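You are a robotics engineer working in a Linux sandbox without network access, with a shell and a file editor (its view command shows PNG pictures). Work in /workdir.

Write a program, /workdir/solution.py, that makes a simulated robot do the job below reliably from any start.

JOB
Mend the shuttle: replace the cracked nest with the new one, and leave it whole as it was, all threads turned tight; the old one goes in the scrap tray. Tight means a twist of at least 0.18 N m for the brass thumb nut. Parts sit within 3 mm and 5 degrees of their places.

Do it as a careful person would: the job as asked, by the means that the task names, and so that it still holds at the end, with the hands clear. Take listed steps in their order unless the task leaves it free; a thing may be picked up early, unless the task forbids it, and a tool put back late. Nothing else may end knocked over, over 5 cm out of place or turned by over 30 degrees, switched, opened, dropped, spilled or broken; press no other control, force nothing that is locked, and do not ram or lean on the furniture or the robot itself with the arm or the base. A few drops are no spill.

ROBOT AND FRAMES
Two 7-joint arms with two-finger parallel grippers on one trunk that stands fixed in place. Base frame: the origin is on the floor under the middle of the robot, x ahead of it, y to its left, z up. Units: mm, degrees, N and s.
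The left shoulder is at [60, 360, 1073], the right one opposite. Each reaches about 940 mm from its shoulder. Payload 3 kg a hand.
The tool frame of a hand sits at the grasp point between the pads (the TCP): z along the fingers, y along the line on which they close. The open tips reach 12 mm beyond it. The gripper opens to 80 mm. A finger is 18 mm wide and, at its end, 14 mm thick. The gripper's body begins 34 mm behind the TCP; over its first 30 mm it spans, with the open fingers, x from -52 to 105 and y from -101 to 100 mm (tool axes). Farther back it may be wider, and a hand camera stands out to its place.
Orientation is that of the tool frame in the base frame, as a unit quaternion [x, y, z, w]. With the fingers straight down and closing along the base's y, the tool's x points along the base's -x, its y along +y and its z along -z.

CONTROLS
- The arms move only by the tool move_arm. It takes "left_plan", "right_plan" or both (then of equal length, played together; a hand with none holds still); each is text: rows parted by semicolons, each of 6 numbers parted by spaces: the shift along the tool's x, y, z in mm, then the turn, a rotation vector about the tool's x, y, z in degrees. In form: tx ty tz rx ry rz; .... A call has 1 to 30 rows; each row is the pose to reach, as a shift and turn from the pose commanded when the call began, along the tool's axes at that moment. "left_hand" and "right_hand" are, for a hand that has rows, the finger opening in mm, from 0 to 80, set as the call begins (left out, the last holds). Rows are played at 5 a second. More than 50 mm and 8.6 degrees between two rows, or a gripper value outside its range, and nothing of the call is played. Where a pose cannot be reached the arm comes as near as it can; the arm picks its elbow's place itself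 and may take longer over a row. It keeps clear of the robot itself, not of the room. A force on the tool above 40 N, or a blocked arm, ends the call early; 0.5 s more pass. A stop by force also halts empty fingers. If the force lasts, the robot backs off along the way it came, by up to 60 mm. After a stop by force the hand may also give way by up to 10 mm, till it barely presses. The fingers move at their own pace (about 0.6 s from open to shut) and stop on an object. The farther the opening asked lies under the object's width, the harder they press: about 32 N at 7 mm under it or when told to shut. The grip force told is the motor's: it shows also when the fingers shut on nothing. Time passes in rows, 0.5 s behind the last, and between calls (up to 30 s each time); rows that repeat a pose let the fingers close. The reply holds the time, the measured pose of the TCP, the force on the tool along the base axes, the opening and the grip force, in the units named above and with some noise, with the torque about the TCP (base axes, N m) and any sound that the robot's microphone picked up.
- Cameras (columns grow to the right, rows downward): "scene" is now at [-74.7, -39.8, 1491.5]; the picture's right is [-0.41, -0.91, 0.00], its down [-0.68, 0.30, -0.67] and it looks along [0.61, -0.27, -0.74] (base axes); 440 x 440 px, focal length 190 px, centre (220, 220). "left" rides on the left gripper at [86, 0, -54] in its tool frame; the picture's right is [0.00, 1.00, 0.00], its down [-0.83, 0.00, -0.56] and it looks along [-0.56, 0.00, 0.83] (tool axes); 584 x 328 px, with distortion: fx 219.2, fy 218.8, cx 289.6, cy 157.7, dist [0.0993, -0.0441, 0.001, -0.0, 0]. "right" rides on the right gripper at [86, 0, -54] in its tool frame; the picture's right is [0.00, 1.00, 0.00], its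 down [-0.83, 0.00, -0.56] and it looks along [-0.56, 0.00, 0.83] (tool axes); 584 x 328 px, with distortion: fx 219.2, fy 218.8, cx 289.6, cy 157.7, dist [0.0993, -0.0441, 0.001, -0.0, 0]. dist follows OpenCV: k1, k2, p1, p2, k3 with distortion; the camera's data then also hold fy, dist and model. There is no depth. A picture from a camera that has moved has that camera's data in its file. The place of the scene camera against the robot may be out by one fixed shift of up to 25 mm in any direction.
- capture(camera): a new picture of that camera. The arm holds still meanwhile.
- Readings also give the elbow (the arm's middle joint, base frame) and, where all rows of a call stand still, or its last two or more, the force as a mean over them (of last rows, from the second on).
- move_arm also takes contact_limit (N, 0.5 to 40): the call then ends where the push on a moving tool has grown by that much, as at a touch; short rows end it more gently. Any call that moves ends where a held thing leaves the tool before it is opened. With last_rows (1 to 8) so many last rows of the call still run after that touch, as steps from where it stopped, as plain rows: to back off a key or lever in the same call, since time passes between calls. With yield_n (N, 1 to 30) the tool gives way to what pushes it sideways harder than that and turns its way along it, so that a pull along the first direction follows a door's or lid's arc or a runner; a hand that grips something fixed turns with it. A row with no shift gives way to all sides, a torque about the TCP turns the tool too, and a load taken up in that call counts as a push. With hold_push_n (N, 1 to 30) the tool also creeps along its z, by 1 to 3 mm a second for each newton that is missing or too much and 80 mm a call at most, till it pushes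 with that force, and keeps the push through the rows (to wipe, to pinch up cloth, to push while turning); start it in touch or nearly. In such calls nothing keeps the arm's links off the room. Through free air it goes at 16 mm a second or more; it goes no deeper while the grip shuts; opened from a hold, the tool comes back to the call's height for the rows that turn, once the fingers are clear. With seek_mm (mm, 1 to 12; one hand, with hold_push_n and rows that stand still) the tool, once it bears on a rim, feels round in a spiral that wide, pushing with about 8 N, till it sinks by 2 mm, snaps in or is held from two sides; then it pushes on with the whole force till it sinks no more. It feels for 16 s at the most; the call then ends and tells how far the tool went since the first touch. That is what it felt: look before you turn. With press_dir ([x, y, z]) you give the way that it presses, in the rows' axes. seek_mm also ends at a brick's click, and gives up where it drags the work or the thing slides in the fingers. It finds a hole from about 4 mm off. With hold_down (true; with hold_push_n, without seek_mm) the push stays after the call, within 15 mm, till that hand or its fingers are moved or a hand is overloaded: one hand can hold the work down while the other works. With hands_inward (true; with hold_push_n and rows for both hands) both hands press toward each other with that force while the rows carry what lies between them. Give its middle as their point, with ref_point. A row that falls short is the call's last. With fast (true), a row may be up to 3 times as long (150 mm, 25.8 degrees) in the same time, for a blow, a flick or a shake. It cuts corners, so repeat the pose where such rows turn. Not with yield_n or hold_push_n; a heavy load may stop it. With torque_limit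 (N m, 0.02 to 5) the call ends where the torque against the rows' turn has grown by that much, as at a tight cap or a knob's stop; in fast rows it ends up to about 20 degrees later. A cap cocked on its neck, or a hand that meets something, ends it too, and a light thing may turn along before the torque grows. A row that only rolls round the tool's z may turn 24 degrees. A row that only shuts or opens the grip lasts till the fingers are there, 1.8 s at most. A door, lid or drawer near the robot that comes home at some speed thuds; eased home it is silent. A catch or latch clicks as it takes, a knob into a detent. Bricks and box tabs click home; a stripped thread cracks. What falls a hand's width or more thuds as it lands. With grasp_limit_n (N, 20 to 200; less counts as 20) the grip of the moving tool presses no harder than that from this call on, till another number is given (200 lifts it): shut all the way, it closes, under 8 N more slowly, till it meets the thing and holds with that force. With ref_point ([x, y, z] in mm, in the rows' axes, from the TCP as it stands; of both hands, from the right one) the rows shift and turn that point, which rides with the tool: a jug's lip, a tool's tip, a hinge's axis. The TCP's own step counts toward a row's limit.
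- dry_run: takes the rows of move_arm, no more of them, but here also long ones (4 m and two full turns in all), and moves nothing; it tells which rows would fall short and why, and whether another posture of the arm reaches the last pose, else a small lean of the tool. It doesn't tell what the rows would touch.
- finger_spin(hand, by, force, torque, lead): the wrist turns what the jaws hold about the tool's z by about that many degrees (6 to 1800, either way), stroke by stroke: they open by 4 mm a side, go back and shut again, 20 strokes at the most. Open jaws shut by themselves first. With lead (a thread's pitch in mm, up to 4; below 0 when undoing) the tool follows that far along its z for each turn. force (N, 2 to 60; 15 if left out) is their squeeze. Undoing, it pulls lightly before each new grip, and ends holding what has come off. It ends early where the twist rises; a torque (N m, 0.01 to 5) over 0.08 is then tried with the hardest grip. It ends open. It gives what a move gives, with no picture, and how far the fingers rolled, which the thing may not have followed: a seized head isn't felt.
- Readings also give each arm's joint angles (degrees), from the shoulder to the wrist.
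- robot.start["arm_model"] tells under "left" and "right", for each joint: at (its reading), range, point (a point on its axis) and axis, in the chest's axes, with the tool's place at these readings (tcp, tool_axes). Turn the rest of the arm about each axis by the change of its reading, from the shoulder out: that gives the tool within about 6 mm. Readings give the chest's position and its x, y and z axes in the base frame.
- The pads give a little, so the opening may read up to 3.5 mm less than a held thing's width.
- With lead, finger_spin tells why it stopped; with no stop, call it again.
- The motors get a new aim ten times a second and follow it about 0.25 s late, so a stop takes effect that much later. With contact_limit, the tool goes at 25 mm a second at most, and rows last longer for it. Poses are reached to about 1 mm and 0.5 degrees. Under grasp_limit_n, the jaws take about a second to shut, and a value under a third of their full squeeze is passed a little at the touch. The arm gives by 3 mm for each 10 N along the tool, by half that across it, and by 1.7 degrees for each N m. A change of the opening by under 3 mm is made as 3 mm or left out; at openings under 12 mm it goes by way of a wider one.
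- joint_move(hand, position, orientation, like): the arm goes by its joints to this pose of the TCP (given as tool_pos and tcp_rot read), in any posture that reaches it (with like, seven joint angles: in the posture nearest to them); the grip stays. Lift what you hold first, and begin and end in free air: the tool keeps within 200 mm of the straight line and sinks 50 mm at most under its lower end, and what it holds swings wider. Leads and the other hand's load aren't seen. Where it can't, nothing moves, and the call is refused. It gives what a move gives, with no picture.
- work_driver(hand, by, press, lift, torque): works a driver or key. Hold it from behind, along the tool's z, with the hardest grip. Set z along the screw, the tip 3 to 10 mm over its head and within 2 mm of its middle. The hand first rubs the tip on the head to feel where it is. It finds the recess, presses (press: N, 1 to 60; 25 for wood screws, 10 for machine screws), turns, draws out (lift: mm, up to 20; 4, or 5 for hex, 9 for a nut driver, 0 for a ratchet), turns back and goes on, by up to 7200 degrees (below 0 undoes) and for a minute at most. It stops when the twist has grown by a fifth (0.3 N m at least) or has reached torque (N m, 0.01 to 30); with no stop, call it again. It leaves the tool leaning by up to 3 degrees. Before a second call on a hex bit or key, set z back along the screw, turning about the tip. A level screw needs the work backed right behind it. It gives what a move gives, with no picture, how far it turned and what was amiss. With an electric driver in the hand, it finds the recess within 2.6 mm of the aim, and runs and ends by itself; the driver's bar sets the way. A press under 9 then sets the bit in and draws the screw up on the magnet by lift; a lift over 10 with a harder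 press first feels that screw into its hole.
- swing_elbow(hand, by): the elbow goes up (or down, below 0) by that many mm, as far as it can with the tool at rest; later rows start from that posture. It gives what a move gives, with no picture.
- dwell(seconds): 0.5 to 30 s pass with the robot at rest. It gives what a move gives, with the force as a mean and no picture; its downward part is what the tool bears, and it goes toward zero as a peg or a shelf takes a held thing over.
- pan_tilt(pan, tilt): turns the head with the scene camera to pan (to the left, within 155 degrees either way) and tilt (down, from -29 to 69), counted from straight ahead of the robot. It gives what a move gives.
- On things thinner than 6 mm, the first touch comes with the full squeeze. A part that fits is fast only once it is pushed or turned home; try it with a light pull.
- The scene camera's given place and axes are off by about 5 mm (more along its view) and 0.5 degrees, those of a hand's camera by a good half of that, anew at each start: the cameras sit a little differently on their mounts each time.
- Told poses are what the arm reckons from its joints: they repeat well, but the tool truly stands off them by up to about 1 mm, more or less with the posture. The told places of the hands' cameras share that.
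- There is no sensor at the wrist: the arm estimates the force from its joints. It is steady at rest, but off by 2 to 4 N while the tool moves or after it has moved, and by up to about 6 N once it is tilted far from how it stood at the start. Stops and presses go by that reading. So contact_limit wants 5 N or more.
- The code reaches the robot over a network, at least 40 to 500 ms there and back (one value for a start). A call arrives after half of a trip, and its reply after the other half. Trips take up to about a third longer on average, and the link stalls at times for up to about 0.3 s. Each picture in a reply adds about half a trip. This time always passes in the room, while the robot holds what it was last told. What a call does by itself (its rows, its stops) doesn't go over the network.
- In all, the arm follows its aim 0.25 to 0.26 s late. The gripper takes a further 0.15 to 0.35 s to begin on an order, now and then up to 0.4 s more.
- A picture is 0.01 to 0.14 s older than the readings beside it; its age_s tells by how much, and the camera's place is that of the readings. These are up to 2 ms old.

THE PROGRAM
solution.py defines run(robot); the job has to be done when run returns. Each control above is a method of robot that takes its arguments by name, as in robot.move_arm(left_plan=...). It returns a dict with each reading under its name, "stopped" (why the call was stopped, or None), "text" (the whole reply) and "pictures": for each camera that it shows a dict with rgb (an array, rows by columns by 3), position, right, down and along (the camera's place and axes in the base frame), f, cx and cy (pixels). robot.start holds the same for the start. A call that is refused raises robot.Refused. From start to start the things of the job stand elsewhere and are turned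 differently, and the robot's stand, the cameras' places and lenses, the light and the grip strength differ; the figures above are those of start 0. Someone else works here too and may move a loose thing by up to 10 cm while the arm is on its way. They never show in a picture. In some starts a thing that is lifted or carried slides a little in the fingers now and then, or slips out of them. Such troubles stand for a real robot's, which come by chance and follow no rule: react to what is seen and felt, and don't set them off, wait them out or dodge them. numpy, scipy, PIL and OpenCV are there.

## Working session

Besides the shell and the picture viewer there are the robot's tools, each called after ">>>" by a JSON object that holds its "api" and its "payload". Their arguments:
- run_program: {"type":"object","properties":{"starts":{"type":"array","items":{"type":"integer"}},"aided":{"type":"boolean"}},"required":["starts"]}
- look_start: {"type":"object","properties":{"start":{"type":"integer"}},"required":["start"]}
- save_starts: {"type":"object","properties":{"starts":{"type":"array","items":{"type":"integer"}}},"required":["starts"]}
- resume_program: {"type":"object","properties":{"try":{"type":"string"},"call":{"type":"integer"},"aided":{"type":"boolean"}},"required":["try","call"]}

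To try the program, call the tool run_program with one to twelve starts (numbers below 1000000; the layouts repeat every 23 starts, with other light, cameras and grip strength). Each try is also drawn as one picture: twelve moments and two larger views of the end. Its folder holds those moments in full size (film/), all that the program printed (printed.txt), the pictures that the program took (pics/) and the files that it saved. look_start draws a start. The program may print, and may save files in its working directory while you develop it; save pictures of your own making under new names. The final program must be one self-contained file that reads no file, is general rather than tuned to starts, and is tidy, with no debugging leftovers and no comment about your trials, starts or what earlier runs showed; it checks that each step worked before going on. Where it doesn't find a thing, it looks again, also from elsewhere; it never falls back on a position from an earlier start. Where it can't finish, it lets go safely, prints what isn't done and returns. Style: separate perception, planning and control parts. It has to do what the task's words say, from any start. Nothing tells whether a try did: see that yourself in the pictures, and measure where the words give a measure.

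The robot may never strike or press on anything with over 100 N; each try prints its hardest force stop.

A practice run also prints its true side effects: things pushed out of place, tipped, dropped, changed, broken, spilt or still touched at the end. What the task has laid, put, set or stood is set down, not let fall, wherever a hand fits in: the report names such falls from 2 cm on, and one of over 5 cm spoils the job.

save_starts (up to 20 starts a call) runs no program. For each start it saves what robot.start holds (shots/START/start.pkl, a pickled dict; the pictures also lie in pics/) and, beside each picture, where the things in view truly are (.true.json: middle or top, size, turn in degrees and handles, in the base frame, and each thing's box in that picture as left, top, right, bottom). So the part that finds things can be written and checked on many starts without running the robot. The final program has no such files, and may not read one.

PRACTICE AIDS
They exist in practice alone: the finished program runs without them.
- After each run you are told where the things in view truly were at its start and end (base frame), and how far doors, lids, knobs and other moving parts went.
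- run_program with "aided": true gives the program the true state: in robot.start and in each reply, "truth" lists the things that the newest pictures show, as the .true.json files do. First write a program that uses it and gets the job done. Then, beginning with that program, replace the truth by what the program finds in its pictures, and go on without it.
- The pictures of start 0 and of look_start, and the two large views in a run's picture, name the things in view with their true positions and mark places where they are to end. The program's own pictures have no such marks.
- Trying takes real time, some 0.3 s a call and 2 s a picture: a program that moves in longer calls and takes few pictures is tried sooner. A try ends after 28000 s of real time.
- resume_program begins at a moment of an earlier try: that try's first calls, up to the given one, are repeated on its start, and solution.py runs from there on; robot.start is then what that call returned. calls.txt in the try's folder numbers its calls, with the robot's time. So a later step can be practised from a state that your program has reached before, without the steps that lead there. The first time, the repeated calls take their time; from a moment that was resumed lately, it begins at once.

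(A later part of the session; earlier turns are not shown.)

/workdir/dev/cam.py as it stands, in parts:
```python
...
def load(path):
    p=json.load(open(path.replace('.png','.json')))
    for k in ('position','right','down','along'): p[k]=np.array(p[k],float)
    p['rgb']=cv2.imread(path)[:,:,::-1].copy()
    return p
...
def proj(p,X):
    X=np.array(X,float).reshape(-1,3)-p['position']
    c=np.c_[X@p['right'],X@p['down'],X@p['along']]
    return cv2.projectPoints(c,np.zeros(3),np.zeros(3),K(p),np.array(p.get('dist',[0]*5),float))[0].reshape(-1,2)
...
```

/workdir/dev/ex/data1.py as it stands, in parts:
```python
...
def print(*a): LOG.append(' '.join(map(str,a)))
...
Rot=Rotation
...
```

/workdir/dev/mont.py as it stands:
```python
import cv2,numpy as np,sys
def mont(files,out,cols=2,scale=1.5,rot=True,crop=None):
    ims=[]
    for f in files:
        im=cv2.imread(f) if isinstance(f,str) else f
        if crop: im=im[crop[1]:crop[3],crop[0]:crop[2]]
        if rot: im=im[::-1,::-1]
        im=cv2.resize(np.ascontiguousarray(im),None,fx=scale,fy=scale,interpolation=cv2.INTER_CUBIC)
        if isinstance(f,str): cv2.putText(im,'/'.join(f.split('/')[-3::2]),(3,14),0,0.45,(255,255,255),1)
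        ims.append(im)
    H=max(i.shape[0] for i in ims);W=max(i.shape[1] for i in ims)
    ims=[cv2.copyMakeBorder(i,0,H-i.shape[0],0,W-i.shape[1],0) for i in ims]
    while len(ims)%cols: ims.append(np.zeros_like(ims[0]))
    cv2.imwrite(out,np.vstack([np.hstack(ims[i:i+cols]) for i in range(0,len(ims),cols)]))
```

>>> {"api": "run_program", "payload": {"starts": [0,3,6,9,10,11,12,15,17,19], "aided": true}}

```text
start 0: the program ran to its end; ended at 30 s after 26 calls; force stops 0; side effects: none; picture: runs/015_start0/film.png
truly, at the start (base frame, mm): new nest middle [642.0, -404.0, 732.0], turned 47.0 degrees; brass thumb nut middle [770.0, -207.0, 765.0], turned -90.0 degrees; brass thumb nut middle [770.0, -283.0, 765.0], turned -90.0 degrees; cracked nest middle [770.0, -245.0, 744.0], turned -90.0 degrees; scrap tray top [716.0, 1.0, 724.0], turned -91.0 degrees; white plug middle [605.0, 142.0, 726.0], turned 180.0 degrees; white plug middle [651.0, 142.0, 726.0], turned -180.0 degrees; scrap tray middle [716.0, 1.0, 740.0], turned -91.0 degrees; white test lead middle [628.0, 259.0, 722.0]; power lever middle [772.0, 257.0, 811.0], turned to -22.0 degrees (shut -22.0, open 22.0); green test lead middle [791.0, 106.0, 722.0]
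truly, at the end (base frame, mm): new nest middle [642.0, -404.0, 732.0], turned 47.0 degrees; brass thumb nut middle [770.0, -207.0, 765.0], turned -90.0 degrees; brass thumb nut middle [770.0, -283.0, 765.0], turned -90.0 degrees; cracked nest middle [770.0, -245.0, 744.0], turned -90.0 degrees; scrap tray top [716.0, 1.0, 724.0], turned -91.0 degrees; scrap tray middle [716.0, 1.0, 740.0], turned -91.0 degrees; green test lead middle [791.0, 106.0, 722.0]; white plug middle [651.0, 142.0, 726.0], turned -180.0 degrees; white plug middle [605.0, 142.0, 726.0], turned 180.0 degrees; green plug middle [908.0, 83.0, 726.0], turned -90.0 degrees; green plug middle [908.0, 129.0, 726.0], turned -90.0 degrees; power lever middle [772.0, 257.0, 811.0], turned to -22.0 degrees (shut -22.0, open 22.0); white test lead middle [628.0, 259.0, 722.0]; leaflet middle [1034.0, -202.0, 853.0], turned -72.0 degrees
truly, parts that move: power lever turns from -22 (shut) to 22 (open) degrees: -22 at the start, -22 to -22 on the way, -22 at the end

start 3: the program ran to its end; ended at 33 s after 26 calls; force stops 0; side effects: none; picture: runs/015_start3/film.png
truly, at the start (base frame, mm): new nest middle [650.0, -316.0, 732.0], turned 109.0 degrees; brass thumb nut middle [770.0, -257.0, 765.0], turned -90.0 degrees; brass thumb nut middle [770.0, -333.0, 765.0], turned -90.0 degrees; cracked nest middle [770.0, -295.0, 744.0], turned -90.0 degrees; scrap tray top [715.0, -65.0, 724.0], turned -85.0 degrees; white plug middle [605.0, 92.0, 726.0], turned 180.0 degrees; white plug middle [651.0, 92.0, 726.0], turned -180.0 degrees; scrap tray middle [715.0, -65.0, 740.0], turned -85.0 degrees; white test lead middle [628.0, 209.0, 722.0]; power lever middle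 [772.0, 207.0, 811.0], turned to -22.0 degrees (shut -22.0, open 22.0); green test lead middle [791.0, 56.0, 722.0]; green plug middle [908.0, 33.0, 726.0], turned -90.0 degrees; green plug middle [908.0, 79.0, 726.0], turned -90.0 degrees
truly, at the end (base frame, mm): new nest middle [650.0, -316.0, 732.0], turned 109.0 degrees; brass thumb nut middle [770.0, -257.0, 765.0], turned -90.0 degrees; brass thumb nut middle [770.0, -333.0, 765.0], turned -90.0 degrees; cracked nest middle [770.0, -295.0, 744.0], turned -90.0 degrees; scrap tray top [715.0, -65.0, 724.0], turned -85.0 degrees; scrap tray middle [715.0, -65.0, 740.0], turned -85.0 degrees; green test lead middle [791.0, 56.0, 722.0]; white plug middle [651.0, 92.0, 726.0], turned -180.0 degrees; white plug middle [605.0, 92.0, 726.0], turned 180.0 degrees; green plug middle [908.0, 33.0, 726.0], turned -90.0 degrees; green plug middle [908.0, 79.0, 726.0], turned -90.0 degrees; power lever middle [772.0, 207.0, 811.0], turned to -22.0 degrees (shut -22.0, open 22.0); white test lead middle [628.0, 209.0, 722.0]; leaflet middle [1043.0, -235.0, 853.0], turned -109.0 degrees
truly, parts that move: power lever turns from -22 (shut) to 22 (open) degrees: -22 at the start, -22 to -22 on the way, -22 at the end

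start 6: the program ran to its end; ended at 42 s after 26 calls; force stops 0; side effects: none; picture: runs/015_start6/film.png
truly, at the start (base frame, mm): new nest middle [661.0, -352.0, 732.0], turned 17.0 degrees; brass thumb nut middle [770.0, -257.0, 765.0], turned -90.0 degrees; brass thumb nut middle [770.0, -333.0, 765.0], turned -90.0 degrees; cracked nest middle [770.0, -295.0, 744.0], turned -90.0 degrees; scrap tray top [723.0, -58.0, 724.0], turned -97.0 degrees; white plug middle [605.0, 92.0, 726.0], turned 180.0 degrees; white plug middle [651.0, 92.0, 726.0], turned -180.0 degrees; white test lead middle [628.0, 209.0, 722.0]
truly, at the end (base frame, mm): new nest middle [661.0, -352.0, 732.0], turned 17.0 degrees; brass thumb nut middle [770.0, -257.0, 765.0], turned -90.0 degrees; brass thumb nut middle [770.0, -333.0, 765.0], turned -90.0 degrees; cracked nest middle [770.0, -295.0, 744.0], turned -90.0 degrees; scrap tray top [723.0, -58.0, 724.0], turned -97.0 degrees; scrap tray middle [723.0, -58.0, 740.0], turned -97.0 degrees; green test lead middle [791.0, 56.0, 722.0]; white plug middle [651.0, 92.0, 726.0], turned -180.0 degrees; white plug middle [605.0, 92.0, 726.0], turned 180.0 degrees; green plug middle [908.0, 33.0, 726.0], turned -90.0 degrees; green plug middle [908.0, 79.0, 726.0], turned -90.0 degrees; power lever middle [772.0, 207.0, 811.0], turned to -22.0 degrees (shut -22.0, open 22.0); white test lead middle [628.0, 209.0, 722.0]; leaflet middle [1039.0, -353.0, 853.0], turned -86.0 degrees
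truly, parts that move: power lever turns from -22 (shut) to 22 (open) degrees: -22 at the start, -22 to -22 on the way, -22 at the end

start 9: the program ran to its end; ended at 37 s after 26 calls; force stops 0; side effects: none; picture: runs/015_start9/film.png
truly, at the start (base frame, mm): new nest middle [694.0, -470.0, 732.0], turned 29.0 degrees; brass thumb nut middle [770.0, -207.0, 765.0], turned -90.0 degrees; brass thumb nut middle [770.0, -283.0, 765.0], turned -90.0 degrees; cracked nest middle [770.0, -245.0, 744.0], turned -90.0 degrees; scrap tray top [703.0, -32.0, 724.0], turned -70.0 degrees; white plug middle [605.0, 142.0, 726.0], turned 180.0 degrees; white plug middle [651.0, 142.0, 726.0], turned -180.0 degrees; scrap tray middle [703.0, -32.0, 740.0], turned -70.0 degrees; white test lead middle [628.0, 259.0, 722.0]; power lever middle [772.0, 257.0, 811.0], turned to -22.0 degrees (shut -22.0, open 22.0); green test lead middle [791.0, 106.0, 722.0]
truly, at the end (base frame, mm): new nest middle [694.0, -470.0, 732.0], turned 29.0 degrees; brass thumb nut middle [770.0, -207.0, 765.0], turned -90.0 degrees; brass thumb nut middle [770.0, -283.0, 765.0], turned -90.0 degrees; cracked nest middle [770.0, -245.0, 744.0], turned -90.0 degrees; scrap tray top [703.0, -32.0, 724.0], turned -70.0 degrees; scrap tray middle [703.0, -32.0, 740.0], turned -70.0 degrees; green test lead middle [791.0, 106.0, 722.0]; white plug middle [651.0, 142.0, 726.0], turned -180.0 degrees; white plug middle [605.0, 142.0, 726.0], turned 180.0 degrees; green plug middle [908.0, 83.0, 726.0], turned -90.0 degrees; green plug middle [908.0, 129.0, 726.0], turned -90.0 degrees; power lever middle [772.0, 257.0, 811.0], turned to -22.0 degrees (shut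 -22.0, open 22.0); white test lead middle [628.0, 259.0, 722.0]; leaflet middle [1022.0, -214.0, 853.0], turned -79.0 degrees
truly, parts that move: power lever turns from -22 (shut) to 22 (open) degrees: -22 at the start, -22 to -22 on the way, -22 at the end

start 10: the program ran to its end; ended at 32 s after 26 calls; force stops 0; side effects: none; picture: runs/015_start10/film.png
truly, at the start (base frame, mm): new nest middle [657.0, -432.0, 732.0], turned -16.0 degrees; brass thumb nut middle [770.0, -207.0, 765.0], turned -90.0 degrees; brass thumb nut middle [770.0, -283.0, 765.0], turned -90.0 degrees; cracked nest middle [770.0, -245.0, 744.0], turned -90.0 degrees; scrap tray top [813.0, -40.0, 724.0], turned -112.0 degrees; white plug middle [651.0, 142.0, 726.0], turned -180.0 degrees; white plug middle [605.0, 142.0, 726.0], turned 180.0 degrees; power lever middle [772.0, 257.0, 811.0], turned to -22.0 degrees (shut -22.0, open 22.0); scrap tray middle [813.0, -40.0, 740.0], turned -112.0 degrees; green test lead middle [791.0, 106.0, 722.0]; white test lead middle [628.0, 259.0, 722.0]; green plug middle [908.0, 83.0, 726.0], turned -90.0 degrees; green plug middle [908.0, 129.0, 726.0], turned -90.0 degrees
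truly, at the end (base frame, mm): new nest middle [657.0, -432.0, 732.0], turned -16.0 degrees; brass thumb nut middle [770.0, -207.0, 765.0], turned -90.0 degrees; brass thumb nut middle [770.0, -283.0, 765.0], turned -90.0 degrees; cracked nest middle [770.0, -245.0, 744.0], turned -90.0 degrees; scrap tray top [813.0, -40.0, 724.0], turned -112.0 degrees; scrap tray middle [813.0, -40.0, 740.0], turned -112.0 degrees; green test lead middle [791.0, 106.0, 722.0]; green plug middle [908.0, 83.0, 726.0], turned -90.0 degrees; white plug middle [651.0, 142.0, 726.0], turned -180.0 degrees; white plug middle [605.0, 142.0, 726.0], turned 180.0 degrees; green plug middle [908.0, 129.0, 726.0], turned -90.0 degrees; power lever middle [772.0, 257.0, 811.0], turned to -22.0 degrees (shut -22.0, open 22.0); white test lead middle [628.0, 259.0, 722.0]; leaflet middle [1065.0, -172.0, 853.0], turned -81.0 degrees
truly, parts that move: power lever turns from -22 (shut) to 22 (open) degrees: -22 at the start, -22 to -22 on the way, -22 at the end

start 11: the program ran to its end; ended at 44 s after 26 calls; force stops 0; side effects: none; picture: runs/015_start11/film.png
truly, at the start (base frame, mm): new nest middle [696.0, -390.0, 732.0], turned 49.0 degrees; brass thumb nut middle [770.0, -207.0, 765.0], turned -90.0 degrees; brass thumb nut middle [770.0, -283.0, 765.0], turned -90.0 degrees; cracked nest middle [770.0, -245.0, 744.0], turned -90.0 degrees; scrap tray top [796.0, -29.0, 724.0], turned -115.0 degrees; white plug middle [605.0, 142.0, 726.0], turned 180.0 degrees; white plug middle [651.0, 142.0, 726.0], turned -180.0 degrees; white test lead middle [628.0, 259.0, 722.0]; green test lead middle [791.0, 106.0, 722.0]; scrap tray middle [796.0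, -29.0, 740.0], turned -115.0 degrees
truly, at the end (base frame, mm): new nest middle [696.0, -390.0, 732.0], turned 49.0 degrees; brass thumb nut middle [770.0, -207.0, 765.0], turned -90.0 degrees; brass thumb nut middle [770.0, -283.0, 765.0], turned -90.0 degrees; cracked nest middle [770.0, -245.0, 744.0], turned -90.0 degrees; scrap tray top [796.0, -29.0, 724.0], turned -115.0 degrees; scrap tray middle [796.0, -29.0, 740.0], turned -115.0 degrees; green test lead middle [791.0, 106.0, 722.0]; white plug middle [651.0, 142.0, 726.0], turned -180.0 degrees; green plug middle [908.0, 83.0, 726.0], turned -90.0 degrees; white plug middle [605.0, 142.0, 726.0], turned 180.0 degrees; green plug middle [908.0, 129.0, 726.0], turned -90.0 degrees; white test lead middle [628.0, 259.0, 722.0]; leaflet middle [1076.0, -247.0, 853.0], turned -93.0 degrees
truly, parts that move: power lever turns from -22 (shut) to 22 (open) degrees: -22 at the start, -22 to -22 on the way, -22 at the end

start 12: the program ran to its end; ended at 42 s after 26 calls; force stops 0; side effects: none; picture: runs/015_start12/film.png
truly, at the start (base frame, mm): new nest middle [684.0, -404.0, 732.0], turned 154.0 degrees; brass thumb nut middle [770.0, -207.0, 765.0], turned -90.0 degrees; brass thumb nut middle [770.0, -283.0, 765.0], turned -90.0 degrees; cracked nest middle [770.0, -245.0, 744.0], turned -90.0 degrees; scrap tray top [845.0, -47.0, 724.0], turned -101.0 degrees; white plug middle [605.0, 142.0, 726.0], turned 180.0 degrees; white plug middle [651.0, 142.0, 726.0], turned -180.0 degrees; power lever middle [772.0, 257.0, 811.0], turned to -22.0 degrees (shut -22.0, open 22.0); green test lead middle [791.0, 106.0, 722.0]; white test lead middle [628.0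, 259.0, 722.0]; scrap tray middle [845.0, -47.0, 740.0], turned -101.0 degrees; green plug middle [908.0, 83.0, 726.0], turned -90.0 degrees; green plug middle [908.0, 129.0, 726.0], turned -90.0 degrees
truly, at the end (base frame, mm): new nest middle [684.0, -404.0, 732.0], turned 154.0 degrees; brass thumb nut middle [770.0, -207.0, 765.0], turned -90.0 degrees; brass thumb nut middle [770.0, -283.0, 765.0], turned -90.0 degrees; cracked nest middle [770.0, -245.0, 744.0], turned -90.0 degrees; scrap tray top [845.0, -47.0, 724.0], turned -101.0 degrees; scrap tray middle [845.0, -47.0, 740.0], turned -101.0 degrees; green test lead middle [791.0, 106.0, 722.0]; green plug middle [908.0, 83.0, 726.0], turned -90.0 degrees; white plug middle [651.0, 142.0, 726.0], turned -180.0 degrees; white plug middle [605.0, 142.0, 726.0], turned 180.0 degrees; green plug middle [908.0, 129.0, 726.0], turned -90.0 degrees; power lever middle [772.0, 257.0, 811.0], turned to -22.0 degrees (shut -22.0, open 22.0); white test lead middle [628.0, 259.0, 722.0]; leaflet middle [1094.0, -158.0, 853.0], turned -87.0 degrees
truly, parts that move: power lever turns from -22 (shut) to 22 (open) degrees: -22 at the start, -22 to -22 on the way, -22 at the end

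start 15: the program ran to its end; ended at 30 s after 26 calls; force stops 0; side effects: none; picture: runs/015_start15/film.png
truly, at the start (base frame, mm): new nest middle [878.0, -218.0, 732.0], turned 40.0 degrees; brass thumb nut middle [770.0, -207.0, 765.0], turned -90.0 degrees; brass thumb nut middle [770.0, -283.0, 765.0], turned -90.0 degrees; cracked nest middle [770.0, -245.0, 744.0], turned -90.0 degrees; scrap tray top [732.0, -29.0, 724.0], turned -52.0 degrees; white plug middle [605.0, 142.0, 726.0], turned 180.0 degrees; white plug middle [651.0, 142.0, 726.0], turned -180.0 degrees; white test lead middle [628.0, 259.0, 722.0]; scrap tray middle [732.0, -29.0, 740.0], turned -52.0 degrees; power lever middle [772.0, 257.0, 811.0], turned to -22.0 degrees (shut -22.0, open 22.0); green test lead middle [791.0, 106.0, 722.0]
truly, at the end (base frame, mm): new nest middle [878.0, -218.0, 732.0], turned 40.0 degrees; brass thumb nut middle [770.0, -207.0, 765.0], turned -90.0 degrees; brass thumb nut middle [770.0, -283.0, 765.0], turned -90.0 degrees; cracked nest middle [770.0, -245.0, 744.0], turned -90.0 degrees; scrap tray top [732.0, -29.0, 724.0], turned -52.0 degrees; scrap tray middle [732.0, -29.0, 740.0], turned -52.0 degrees; green test lead middle [791.0, 106.0, 722.0]; white plug middle [651.0, 142.0, 726.0], turned -180.0 degrees; green plug middle [908.0, 83.0, 726.0], turned -90.0 degrees; white plug middle [605.0, 142.0, 726.0], turned 180.0 degrees; green plug middle [908.0, 129.0, 726.0], turned -90.0 degrees; white test lead middle [628.0, 259.0, 722.0]; leaflet middle [1097.0, -145.0, 853.0], turned -93.0 degrees
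truly, parts that move: power lever turns from -22 (shut) to 22 (open) degrees: -22 at the start, -22 to -22 on the way, -22 at the end

start 17: the program ran to its end; ended at 37 s after 26 calls; force stops 0; side effects: none; picture: runs/015_start17/film.png
truly, at the start (base frame, mm): new nest middle [900.0, -343.0, 732.0], turned -128.0 degrees; brass thumb nut middle [770.0, -207.0, 765.0], turned -90.0 degrees; brass thumb nut middle [770.0, -283.0, 765.0], turned -90.0 degrees; cracked nest middle [770.0, -245.0, 744.0], turned -90.0 degrees; scrap tray top [678.0, -37.0, 724.0], turned -69.0 degrees; power lever middle [772.0, 257.0, 811.0], turned to -22.0 degrees (shut -22.0, open 22.0); white plug middle [651.0, 142.0, 726.0], turned -180.0 degrees; white plug middle [605.0, 142.0, 726.0], turned 180.0 degrees; green test lead middle [791.0, 106.0, 722.0]; scrap tray middle [678.0, -37.0, 740.0], turned -69.0 degrees; white test lead middle [628.0, 259.0, 722.0]; green plug middle [908.0, 129.0, 726.0], turned -90.0 degrees; green plug middle [908.0, 83.0, 726.0], turned -90.0 degrees
truly, at the end (base frame, mm): new nest middle [900.0, -343.0, 732.0], turned -128.0 degrees; brass thumb nut middle [770.0, -207.0, 765.0], turned -90.0 degrees; brass thumb nut middle [770.0, -283.0, 765.0], turned -90.0 degrees; cracked nest middle [770.0, -245.0, 744.0], turned -90.0 degrees; scrap tray top [678.0, -37.0, 724.0], turned -69.0 degrees; scrap tray middle [678.0, -37.0, 740.0], turned -69.0 degrees; white plug middle [651.0, 142.0, 726.0], turned -180.0 degrees; green test lead middle [791.0, 106.0, 722.0]; white plug middle [605.0, 142.0, 726.0], turned 180.0 degrees; green plug middle [908.0, 83.0, 726.0], turned -90.0 degrees; green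 plug middle [908.0, 129.0, 726.0], turned -90.0 degrees; power lever middle [772.0, 257.0, 811.0], turned to -22.0 degrees (shut -22.0, open 22.0); white test lead middle [628.0, 259.0, 722.0]; leaflet middle [1065.0, -186.0, 853.0], turned -90.0 degrees
truly, parts that move: power lever turns from -22 (shut) to 22 (open) degrees: -22 at the start, -22 to -22 on the way, -22 at the end

start 19: the program ran to its end; ended at 36 s after 26 calls; force stops 0; side effects: none; picture: runs/015_start19/film.png
truly, at the start (base frame, mm): new nest middle [653.0, -299.0, 732.0], turned -91.0 degrees; brass thumb nut middle [770.0, -207.0, 765.0], turned -90.0 degrees; brass thumb nut middle [770.0, -283.0, 765.0], turned -90.0 degrees; cracked nest middle [770.0, -245.0, 744.0], turned -90.0 degrees; scrap tray top [713.0, -6.0, 724.0], turned -100.0 degrees; power lever middle [772.0, 257.0, 811.0], turned to -22.0 degrees (shut -22.0, open 22.0); white plug middle [651.0, 142.0, 726.0], turned -180.0 degrees; white plug middle [605.0, 142.0, 726.0], turned 180.0 degrees; white test lead middle [628.0, 259.0, 722.0]; green test lead middle [791.0, 106.0, 722.0]; scrap tray middle [713.0, -6.0, 740.0], turned -100.0 degrees; green plug middle [908.0, 129.0, 726.0], turned -90.0 degrees; green plug middle [908.0, 83.0, 726.0], turned -90.0 degrees
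truly, at the end (base frame, mm): new nest middle [653.0, -299.0, 732.0], turned -91.0 degrees; brass thumb nut middle [770.0, -207.0, 765.0], turned -90.0 degrees; brass thumb nut middle [770.0, -283.0, 765.0], turned -90.0 degrees; cracked nest middle [770.0, -245.0, 744.0], turned -90.0 degrees; scrap tray top [713.0, -6.0, 724.0], turned -100.0 degrees; scrap tray middle [713.0, -6.0, 740.0], turned -100.0 degrees; green test lead middle [791.0, 106.0, 722.0]; white plug middle [651.0, 142.0, 726.0], turned -180.0 degrees; white plug middle [605.0, 142.0, 726.0], turned 180.0 degrees; green plug middle [908.0, 83.0, 726.0], turned -90.0 degrees; green plug middle [908.0, 129.0, 726.0], turned -90.0 degrees; power lever middle [772.0, 257.0, 811.0], turned to -22.0 degrees (shut -22.0, open 22.0); white test lead middle [628.0, 259.0, 722.0]; leaflet middle [1048.0, -234.0, 853.0], turned -96.0 degrees
truly, parts that move: power lever turns from -22 (shut) to 22 (open) degrees: -22 at the start, -22 to -22 on the way, -22 at the end
```

```bash
cd /workdir; grep -h "^jm\|ABORT\|stopped" runs/015*/log.txt | cut -c1-300
```

```text
jm 1.9000000000000021 [ 0.1  0.1 -0.2] [0.08098342 0.         0.        ] [ 17.07099362  45.68108793 -10.          84.1646815    9.19641318
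jm 2.299999999999997 [-0.1 -0.4  0.1] [ 0.16225259 -0.08069629  0.24323601] [ 24.8025754   47.26988532 -20.          83.75148925  18.53038722
jm 2.8000000000000007 [ 0.3 -0.6 -0.2] [-0.16225389 -0.24300652 -0.08138477] [ 13.15816958  45.32459649  -5.          84.22040248   4.60484671
jm 2.6000000000000014 [0.3 0.1 0.2] [ 0.        -0.1620813  0.       ] [ 9.20699951e+00  4.51936653e+01  0.00000000e+00  8.42235779e+01
jm 2.1000000000000014 [-0.2  0.1  0. ] [-0.16225389 -0.24300652 -0.08138477] [ 17.10689568  45.69425526 -10.          84.14893935   9.2114135
jm 2.599999999999998 [0.  0.2 0.2] [8.09832587e-02 1.14463932e-04 1.61966679e-01] [ 13.15764061  45.30230383  -5.          84.23311825   4.5971771
jm 2.6000000000000014 [ 0.4 -0.4 -0.2] [ 5.73130880e-05  8.10406525e-02 -8.10407335e-02] [ 24.82352168  47.2311344  -20.          83.84253333  18.53759005
jm 2.1999999999999993 [ 0.1 -0.6 -0.3] [ 0.        -0.1620813  0.       ] [ 21.16823538  46.1351513  -20.          85.85105233  18.42564913
jm 2.8999999999999986 [-0.2  0.  -0.3] [ 1.71938576e-04  8.10403282e-02 -2.43121876e-01] [ 13.27918003  44.56156927 -10.          86.19710057   9.14256345
jm 2.599999999999998 [ 0.3  0.  -0.2] [-1.71939952e-04 -2.43121633e-01 -8.10410578e-02] [ 13.15035016  45.3087034   -5.          84.22885139   4.59317941
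```

```bash
cd /workdir; for f in runs/015*/log.txt; do tr '\n' ' ' < $f | grep -o "jm .\{0,330\}" | sed 's/right rows.*//' | sed 's/^.*\] \[\([^]]*\)\] \[\([^]]*\)\] \[\([^]]*\)\] *$/\1 | \2 | \3/' | tr -s ' '; done; python3 -c "
import sys; sys.path.insert(0,'dev')
from mont import mont
import glob
f=sorted(glob.glob('runs/015_start17/pics/*_right.png'))[1:]
mont(f,'tmp/m1.png',cols=3,scale=1.0)
"
```

```text
 17.07099362 45.68108793 -10. 84.1646815 9.19641318 50.95000652 -85.77375769 | 15.6, 45.6, -8.1, 84.1, 7.4, 50.9, -84.9 | 336.2, -295.1, 1236.0
 24.8025754 47.26988532 -20. 83.75148925 18.53038722 52.24130781 -90.66261793 | 22.9, 46.7, -17.5, 84.2, 16.3, 51.5, -89.7 | 330.9, -272.1, 1233.0
 13.15816958 45.32459649 -5. 84.22040248 4.60484671 50.65151838 -83.28330184 | 11.8, 45.3, -3.4, 84.2, 3.3, 50.7, -82.6 | 338.0, -307.1, 1237.0
 9.20699951e+00 4.51936653e+01 0.00000000e+00 8.42235779e+01 6.85225526e-03 5.05877141e+01 -8.08033610e+01 | 8.3, 45.2, 1.1, 84.2, -0.9, 50.6, -80.3 | 338.9, -318.1, 1237.0
 17.10689568 45.69425526 -10. 84.14893935 9.2114135 50.96705212 -85.74369356 | 15.7, 45.5, -8.2, 84.2, 8.0, 50.8, -85.1 | 334.8, -295.1, 1236.2
 13.15764061 45.30230383 -5. 84.23311825 4.5971771 50.66462905 -83.28462709 | 11.9, 45.1, -3.4, 84.4, 3.1, 50.5, -82.5 | 336.9, -307.0, 1237.9
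 24.82352168 47.2311344 -20. 83.84253333 18.53759005 52.18605675 -90.67267944 | 23.1, 46.9, -17.7, 83.7, 16.2, 52.0, -89.4 | 331.9, -272.1, 1231.2
 21.16823538 46.1351513 -20. 85.85105233 18.42564913 51.27472833 -94.76670154 | 19.2, 45.6, -17.6, 86.1, 16.3, 50.8, -93.7 | 332.9, -291.0, 1238.0
 13.27918003 44.56156927 -10. 86.19710057 9.14256345 50.03562429 -89.7849619 | 13.0, 44.6, -9.6, 86.1, 8.6, 50.2, -89.5 | 336.1, -310.9, 1241.1
 13.15035016 45.3087034 -5. 84.22885139 4.59317941 50.66370105 -83.27985703 | 12.0, 45.3, -3.6, 84.1, 3.6, 50.7, -82.8 | 337.8, -306.0, 1237.0
```

View /workdir/tmp/m1.png

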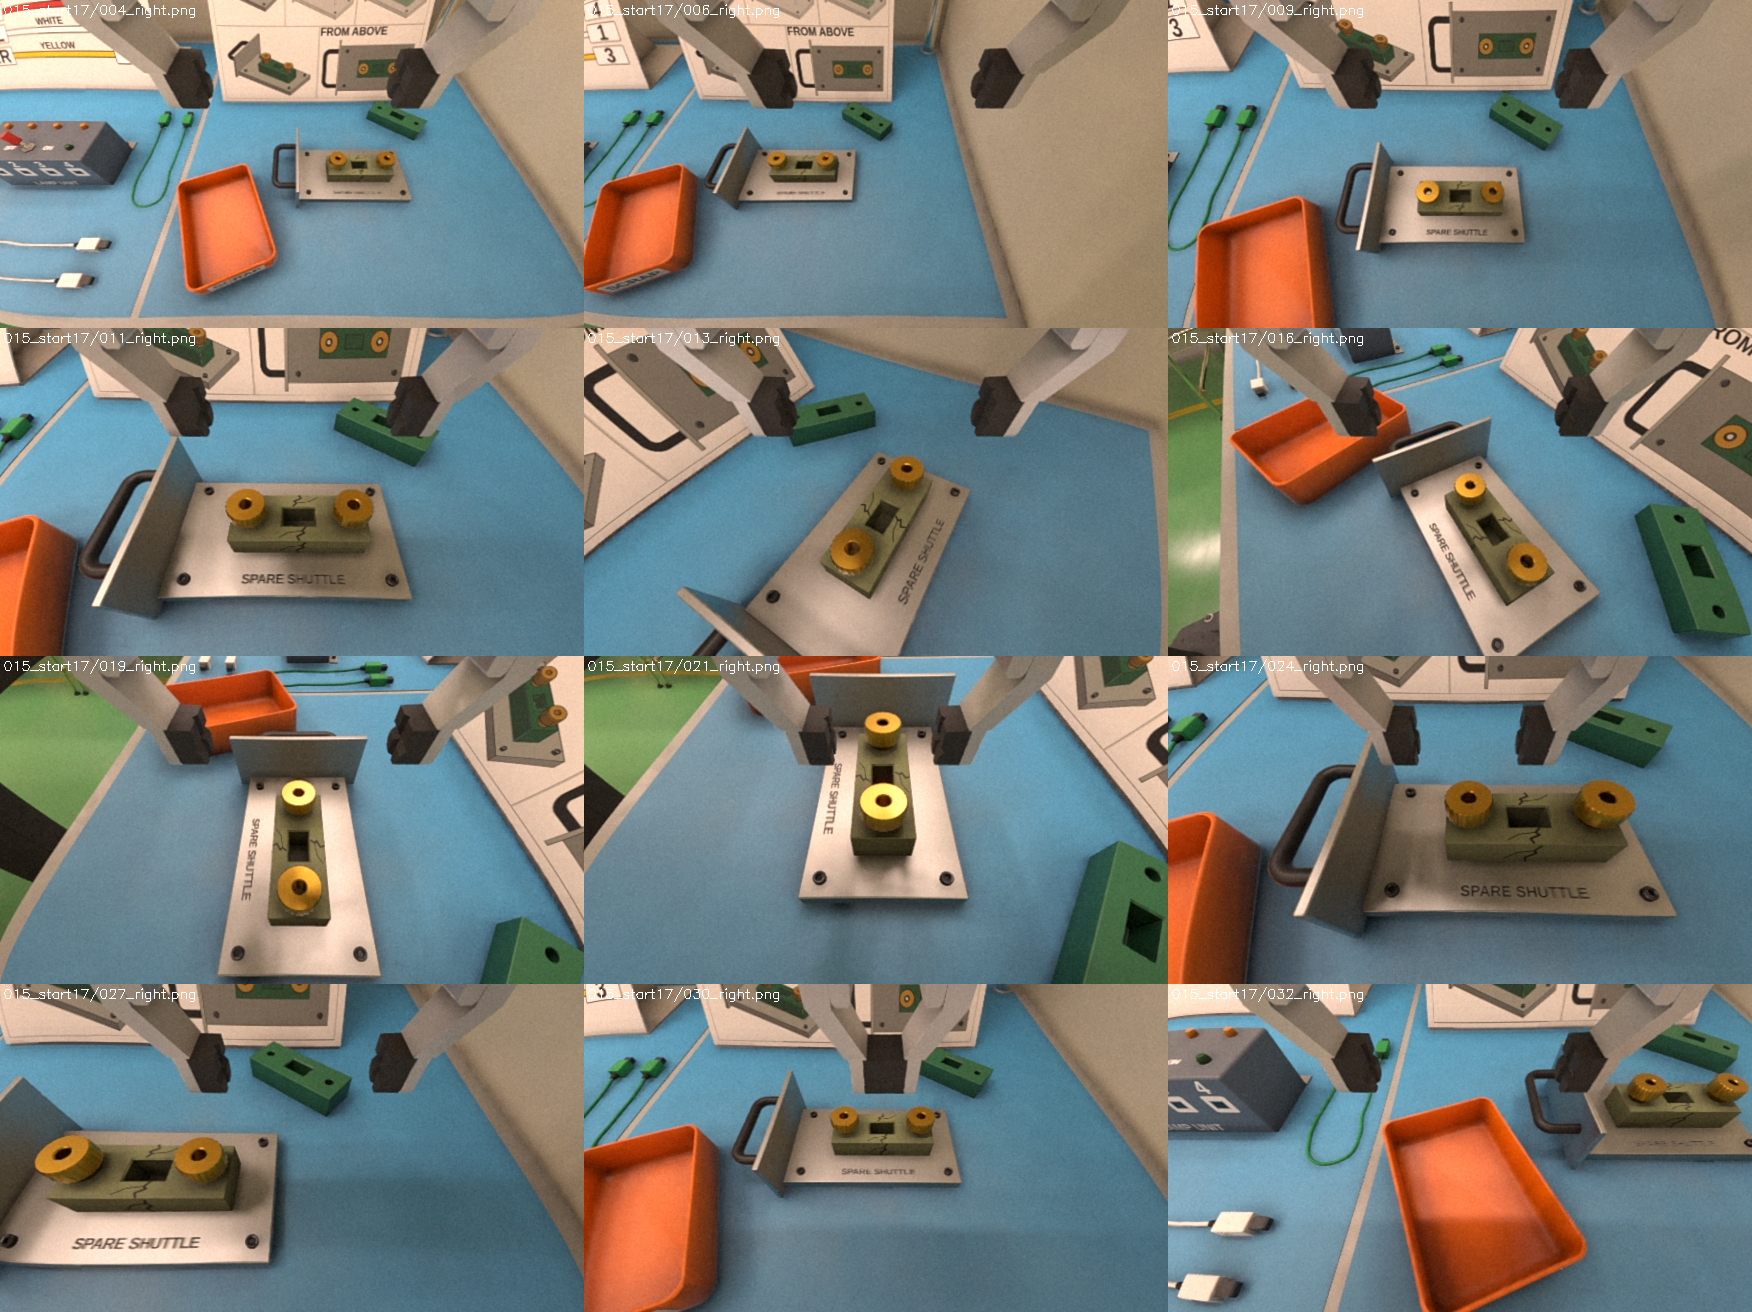

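```bash
cd /workdir; cat > dev/ds.py <<'EOF'
import pickle,glob,numpy as np,re
def logs():
    out={}
    for f in sorted(glob.glob('/workdir/runs/01[45]_start*/log.pkl')):
        out[int(re.search(r'start(\d+)',f).group(1))]=dict(pickle.load(open(f,'rb')))
    return dict(sorted(out.items()))
def truth(L,name):
    for r in list(L.values())[::-1]:
        for t in r.get('truth') or []:
            if t['name']==name and 'centre' in t: return t
EOF
python3 - <<'EOF'
import sys; sys.path.insert(0,'dev')
from ds import *; from cam import *
from scipy.spatial.transform import Rotation as Rot
np.set_printoptions(precision=2,suppress=True,linewidth=200)
for s,L in logs().items():
    M=[]
    for t,r in L.items():
        p=r['pictures']['right']; R=Rot.from_quat(r['right_tcp_rot']).as_matrix()
        M.append(np.r_[R.T@(np.array(p['position'])-r['right_tool_pos']),np.degrees(np.arctan2(-(R.T@p['along'])[0],(R.T@p['along'])[2])),np.degrees((R.T@p['along'])[1]),np.degrees((R.T@p['right'])[0])])
    M=np.array(M); print(s,M.mean(0),M.std(0),p['f'],p['fy'],p['cx'],p['cy'],p['dist'],p['rgb'].shape)
print(L['s1']['pictures']['right'].keys(), L['s1']['pictures']['right']['along'],L['s1']['right_tcp_rot'])
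print(truth(L,'leaflet'))
# colours
print('mat rgb | log ratios relative to mat (r/g, b/g, g): nut top, nut side, new top, old top, tray, plate, wall, card')
for s,L in logs().items():
    p=dict(L['s1']['pictures']['right']); 
    for k in ('position','right','down','along'): p[k]=np.array(p[k])
    c=np.array(truth(L,'cracked nest')['centre']); n=truth(L,'new nest'); tr=truth(L,'scrap tray')
    def col(X):
        u,v=proj(p,X)[0]; return cv2.getRectSubPix(p['rgb'],(3,3),(u,v)).reshape(-1,3).mean(0)+1
    mat=np.median([col([x,c[1]+y,720]) for x in (590,640,700,860) for y in (-200,-150,60,140,330)],0)
    a=np.radians(n['yaw']); u=np.array([np.cos(a),np.sin(a),0]); v=np.array([-u[1],u[0],0])
    def rel(X):
        l=np.log(col(X)/mat); return np.array([l[0]-l[1],l[2]-l[1],l[1]])
    print(s,mat.round(),rel(c+[0,38+8,30]),rel(c+[-14,38,24]),rel(np.array(n['centre'])+u*24+[0,0,12]),rel(c+[-12,-18,12]),rel(np.array(tr['centre'])-[0,0,16]),rel(c+[-30,-40,-12]),rel([700,c[1]-296,760]))
EOF
```

```text
Traceback (most recent call last):
  File "<stdin>", line 8, in <module>
KeyError: 'right_tcp_rot'
```

```bash
cd /workdir; python3 - <<'EOF'
import sys; sys.path.insert(0,'dev')
from ds import *
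L=logs()[0]
print(L['s1'].keys(), L['s1']['text'], L['s1']['pictures']['right'].keys())
print({k:v for k,v in L['s1']['pictures']['right'].items() if k!='rgb'})
print(L['start'].keys())
EOF
```

```text
dict_keys(['stopped', 'text', 'taken', 'truth', 'pictures']) taken dict_keys(['position', 'right', 'down', 'along', 'f', 'cx', 'cy', 'fy', 'dist', 'model', 'age_s', 'rgb'])
{'position': array([ 553.2, -142.1, 1055.3]), 'right': array([-1.2e-03,  1.0e+00,  4.0e-04]), 'down': array([8.273e-01, 8.000e-04, 5.617e-01]), 'along': array([ 0.5617,  0.001 , -0.8273]), 'f': 219.2, 'cx': 289.6, 'cy': 157.7, 'fy': 218.8, 'dist': array([ 0.0993, -0.0441,  0.001 , -0.    ,  0.    ]), 'model': 'radial', 'age_s': 0.044}
dict_keys(['stopped', 'text', 'time', 'left_tool_pos', 'left_tcp_rot', 'left_contact_force', 'left_torque', 'left_width', 'left_grasp_force', 'left_joint angles', 'left_elbow', 'right_tool_pos', 'right_tcp_rot', 'right_contact_force', 'right_torque', 'right_width', 'right_grasp_force', 'right_joint angles', 'right_elbow', 'chest position', 'chest axes', 'head pan, tilt', 'truth', 'pictures', 'arm_model'])
```

```bash
cd /workdir; python3 - <<'EOF'
import sys; sys.path.insert(0,'dev')
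from ds import *; from cam import *
from scipy.spatial.transform import Rotation as Rot
np.set_printoptions(precision=2,suppress=True,linewidth=200)
for s in range(20):
    r=pickle.load(open(f'shots/{s}/start.pkl','rb'))
    p=r['pictures']['right']; R=Rot.from_quat(r['right_tcp_rot']).as_matrix()
    M=np.r_[R.T@(np.array(p['position'])-r['right_tool_pos']),np.degrees(np.arctan2(-(R.T@p['along'])[0],(R.T@p['along'])[2])),np.degrees((R.T@p['along'])[1]),np.degrees((R.T@p['right'])[0])]
    print(s,M,r['right_tcp_rot'],p['f'],p['fy'],p['cx'],p['cy'],p['dist'].tolist(),p['rgb'].shape)
print('mat rgb | log ratios relative to mat (r/g, b/g, g): nut top, nut side, new top, old top, tray, plate, wall')
for s,L in logs().items():
    p=dict(L['s1']['pictures']['right']); 
    c=np.array(truth(L,'cracked nest')['centre']); n=truth(L,'new nest'); tr=truth(L,'scrap tray')
    def col(X):
        u,v=proj(p,X)[0]; return cv2.getRectSubPix(p['rgb'],(2,2),(u,v)).reshape(-1,3).mean(0)+1
    mat=np.median([col([x,c[1]+y,720]) for x in (590,640,700,860) for y in (-200,-150,60,140,330)],0)
    a=np.radians(n['yaw']); u=np.array([np.cos(a),np.sin(a),0]); v=np.array([-u[1],u[0],0])
    def rel(X):
        l=np.log(col(X)/mat); return np.array([l[0]-l[1],l[2]-l[1],l[1]])
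    print(s,mat.round(),rel(c+[0,38+8,30]),rel(c+[-14,38,24]),rel(np.array(n['centre'])+u*24+[0,0,12]),rel(c+[-12,-18,12]),rel(np.array(tr['centre'])-[0,0,16]),rel(c+[-30,-40,-12]),rel([700,c[1]-296,760]))
EOF
```

```text
0 [ 86.9    0.2  -54.6   34.17   0.04   0.07] [0.0, 1.0, 0.0, 0.0] 219.2 218.8 289.6 157.7 [0.0993, -0.0441, 0.001, -0.0, 0.0] (328, 584, 3)
1 [ 85.5   -0.2  -54.1   34.21  -0.01  -0.02] [0.0, 1.0, 0.0, 0.0] 219.2 218.8 289.6 157.7 [0.0993, -0.0441, 0.001, -0.0, 0.0] (328, 584, 3)
2 [ 86.2    0.7  -54.3   34.21  -0.03  -0.04] [0.0, 1.0, 0.0, 0.0] 219.2 218.8 289.6 157.7 [0.0993, -0.0441, 0.001, -0.0, 0.0] (328, 584, 3)
3 [ 86.     0.8  -53.9   34.2   -0.02  -0.1 ] [0.0, 1.0, 0.0, 0.0] 219.2 218.8 289.6 157.7 [0.0993, -0.0441, 0.001, -0.0, 0.0] (328, 584, 3)
4 [ 86.9   -0.6  -54.4   34.16   0.05   0.02] [0.0, 1.0, 0.0, 0.0] 219.2 218.8 289.6 157.7 [0.0993, -0.0441, 0.001, -0.0, 0.0] (328, 584, 3)
5 [ 85.79  -0.63 -54.04  34.18  -0.07  -0.1 ] [-0.001, 1.0, 0.0, 0.002] 219.2 218.8 289.6 157.7 [0.0993, -0.0441, 0.001, -0.0, 0.0] (328, 584, 3)
6 [ 87.1    0.4  -54.3   34.26   0.1    0.06] [0.0, 1.0, 0.0, 0.0] 219.2 218.8 289.6 157.7 [0.0993, -0.0441, 0.001, -0.0, 0.0] (328, 584, 3)
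7 [ 86.61  -0.8  -54.13  34.24  -0.05   0.02] [0.0, 1.0, 0.0, -0.001] 219.2 218.8 289.6 157.7 [0.0993, -0.0441, 0.001, -0.0, 0.0] (328, 584, 3)
8 [ 86.51   0.3  -54.03  34.23  -0.07  -0.12] [0.0, 1.0, 0.0, -0.001] 219.2 218.8 289.6 157.7 [0.0993, -0.0441, 0.001, -0.0, 0.0] (328, 584, 3)
9 [ 86.6   -0.5  -53.9   34.2    0.02  -0.02] [0.0, 1.0, 0.0, 0.0] 219.2 218.8 289.6 157.7 [0.0993, -0.0441, 0.001, -0.0, 0.0] (328, 584, 3)
10 [ 86.9   -0.8  -54.5   34.2    0.03   0.04] [0.0, 1.0, 0.0, 0.0] 219.2 218.8 289.6 157.7 [0.0993, -0.0441, 0.001, -0.0, 0.0] (328, 584, 3)
11 [ 85.9    0.5  -54.2   34.34   0.05   0.06] [0.0, 1.0, 0.0, 0.0] 219.2 218.8 289.6 157.7 [0.0993, -0.0441, 0.001, -0.0, 0.0] (328, 584, 3)
12 [ 85.7   -0.8  -53.8   34.15   0.01  -0.01] [0.0, 1.0, 0.0, 0.0] 219.2 218.8 289.6 157.7 [0.0993, -0.0441, 0.001, -0.0, 0.0] (328, 584, 3)
13 [ 86.81   0.1  -54.33  34.28   0.03   0.05] [0.0, 1.0, 0.0, -0.001] 219.2 218.8 289.6 157.7 [0.0993, -0.0441, 0.001, -0.0, 0.0] (328, 584, 3)
14 [ 86.8   -0.1  -54.3   34.11   0.01  -0.05] [0.0, 1.0, 0.0, 0.0] 219.2 218.8 289.6 157.7 [0.0993, -0.0441, 0.001, -0.0, 0.0] (328, 584, 3)
15 [ 86.6    0.6  -54.1   34.26   0.03   0.03] [0.0, 1.0, 0.0, 0.0] 219.2 218.8 289.6 157.7 [0.0993, -0.0441, 0.001, -0.0, 0.0] (328, 584, 3)
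16 [ 86.5    0.5  -54.2   34.25   0.    -0.05] [0.0, 1.0, 0.0, 0.0] 219.2 218.8 289.6 157.7 [0.0993, -0.0441, 0.001, -0.0, 0.0] (328, 584, 3)
17 [ 86.7   -0.44 -54.2   34.27   0.01   0.06] [0.002, 1.0, 0.001, 0.0] 219.2 218.8 289.6 157.7 [0.0993, -0.0441, 0.001, -0.0, 0.0] (328, 584, 3)
18 [ 86.3   -0.51 -54.3   34.1    0.01   0.03] [0.0, 1.0, -0.001, 0.0] 219.2 218.8 289.6 157.7 [0.0993, -0.0441, 0.001, -0.0, 0.0] (328, 584, 3)
19 [ 86.4    0.37 -54.1   34.24   0.07  -0.01] [-0.001, 1.0, 0.0, 0.0] 219.2 218.8 289.6 157.7 [0.0993, -0.0441, 0.001, -0.0, 0.0] (328, 584, 3)
mat rgb | log ratios relative to mat (r/g, b/g, g): nut top, nut side, new top, old top, tray, plate, wall
0 [ 84. 135. 152.] [ 0.8  -1.42 -0.29] [ 0.72 -1.58 -0.79] [-0.06 -0.59 -0.34] [ 0.49 -0.53 -0.26] [ 1.13 -0.8  -0.1 ] [ 0.53 -0.3  -0.12] [ 0.52 -0.33  0.09]
1 [ 70. 118. 155.] [ 0.75 -1.13 -0.23] [ 0.68 -1.43 -0.6 ] [-0.13 -0.6  -0.29] [ 0.47 -0.53 -0.15] [ 1.09 -0.67 -0.  ] [ 0.5  -0.28 -0.13] [ 0.5  -0.34  0.05]
3 [ 76. 116. 139.] [ 0.76 -1.41 -0.3 ] [ 0.57 -1.31 -0.89] [ 0.05 -0.51 -0.22] [ 0.45 -0.53 -0.23] [ 1.1  -0.78 -0.11] [ 0.49 -0.3  -0.08] [ 0.48 -0.34  0.1 ]
4 [108. 170. 190.] [ 0.74 -1.33 -0.25] [ 0.7  -1.68 -0.7 ] [-0.09 -0.59 -0.19] [ 0.47 -0.54 -0.22] [ 0.78 -0.44  0.08] [ 0.5  -0.29 -0.08] [ 0.47 -0.31  0.04]
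6 [ 51.  86. 103.] [ 0.83 -1.45 -0.27] [ 0.8  -2.08 -0.76] [-0.01 -0.6  -0.29] [ 0.49 -0.56 -0.22] [ 1.21 -0.87 -0.14] [ 0.54 -0.34 -0.18] [ 0.55 -0.38  0.07]
9 [102. 161. 192.] [ 0.71 -1.17 -0.17] [ 0.66 -1.72 -0.9 ] [-0.1  -0.62 -0.38] [ 0.45 -0.54 -0.11] [ 0.81 -0.51  0.04] [ 0.5  -0.28 -0.09] [ 0.49 -0.34 -0.02]
10 [ 79. 123. 145.] [ 0.77 -1.35 -0.26] [ 0.72 -1.69 -0.67] [-0.13 -0.6  -0.41] [ 0.45 -0.55 -0.29] [ 1.18 -1.15 -0.14] [ 0.5  -0.31 -0.15] [ 0.49 -0.34  0.04]
11 [ 61. 106. 138.] [ 0.77 -1.42 -0.33] [ 0.69 -1.45 -0.53] [-0.13 -0.62 -0.3 ] [ 0.43 -0.56 -0.26] [ 1.21 -1.16 -0.15] [ 0.48 -0.32 -0.14] [ 0.48 -0.37  0.11]
12 [ 90. 147. 172.] [ 0.82 -1.32 -0.25] [ 0.66 -0.93 -0.78] [-0.03 -0.56 -0.37] [ 0.49 -0.52 -0.18] [ 1.23 -1.16 -0.18] [ 0.53 -0.29 -0.08] [ 0.54 -0.33  0.01]
15 [ 65. 116. 151.] [ 0.79 -1.46 -0.28] [ 0.69 -1.72 -0.73] [-0.12 -0.57 -0.19] [ 0.47 -0.51 -0.23] [ 1.12 -0.72 -0.04] [ 0.49 -0.28 -0.15] [ 0.5  -0.31  0.06]
17 [106. 146. 163.] [ 0.58 -0.69 -0.24] [ 0.71 -1.45 -0.54] [-0.11 -0.56 -0.27] [ 0.42 -0.54 -0.23] [ 0.88 -0.63 -0.01] [ 0.47 -0.3  -0.18] [ 0.46 -0.32  0.07]
19 [ 71. 122. 157.] [ 0.79 -1.71 -0.64] [ 0.54 -1.02 -0.89] [-0.12 -0.56 -0.32] [ 0.42 -0.54 -0.25] [ 1.06 -0.75 -0.07] [ 0.46 -0.29 -0.12] [ 0.46 -0.34  0.02]
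```

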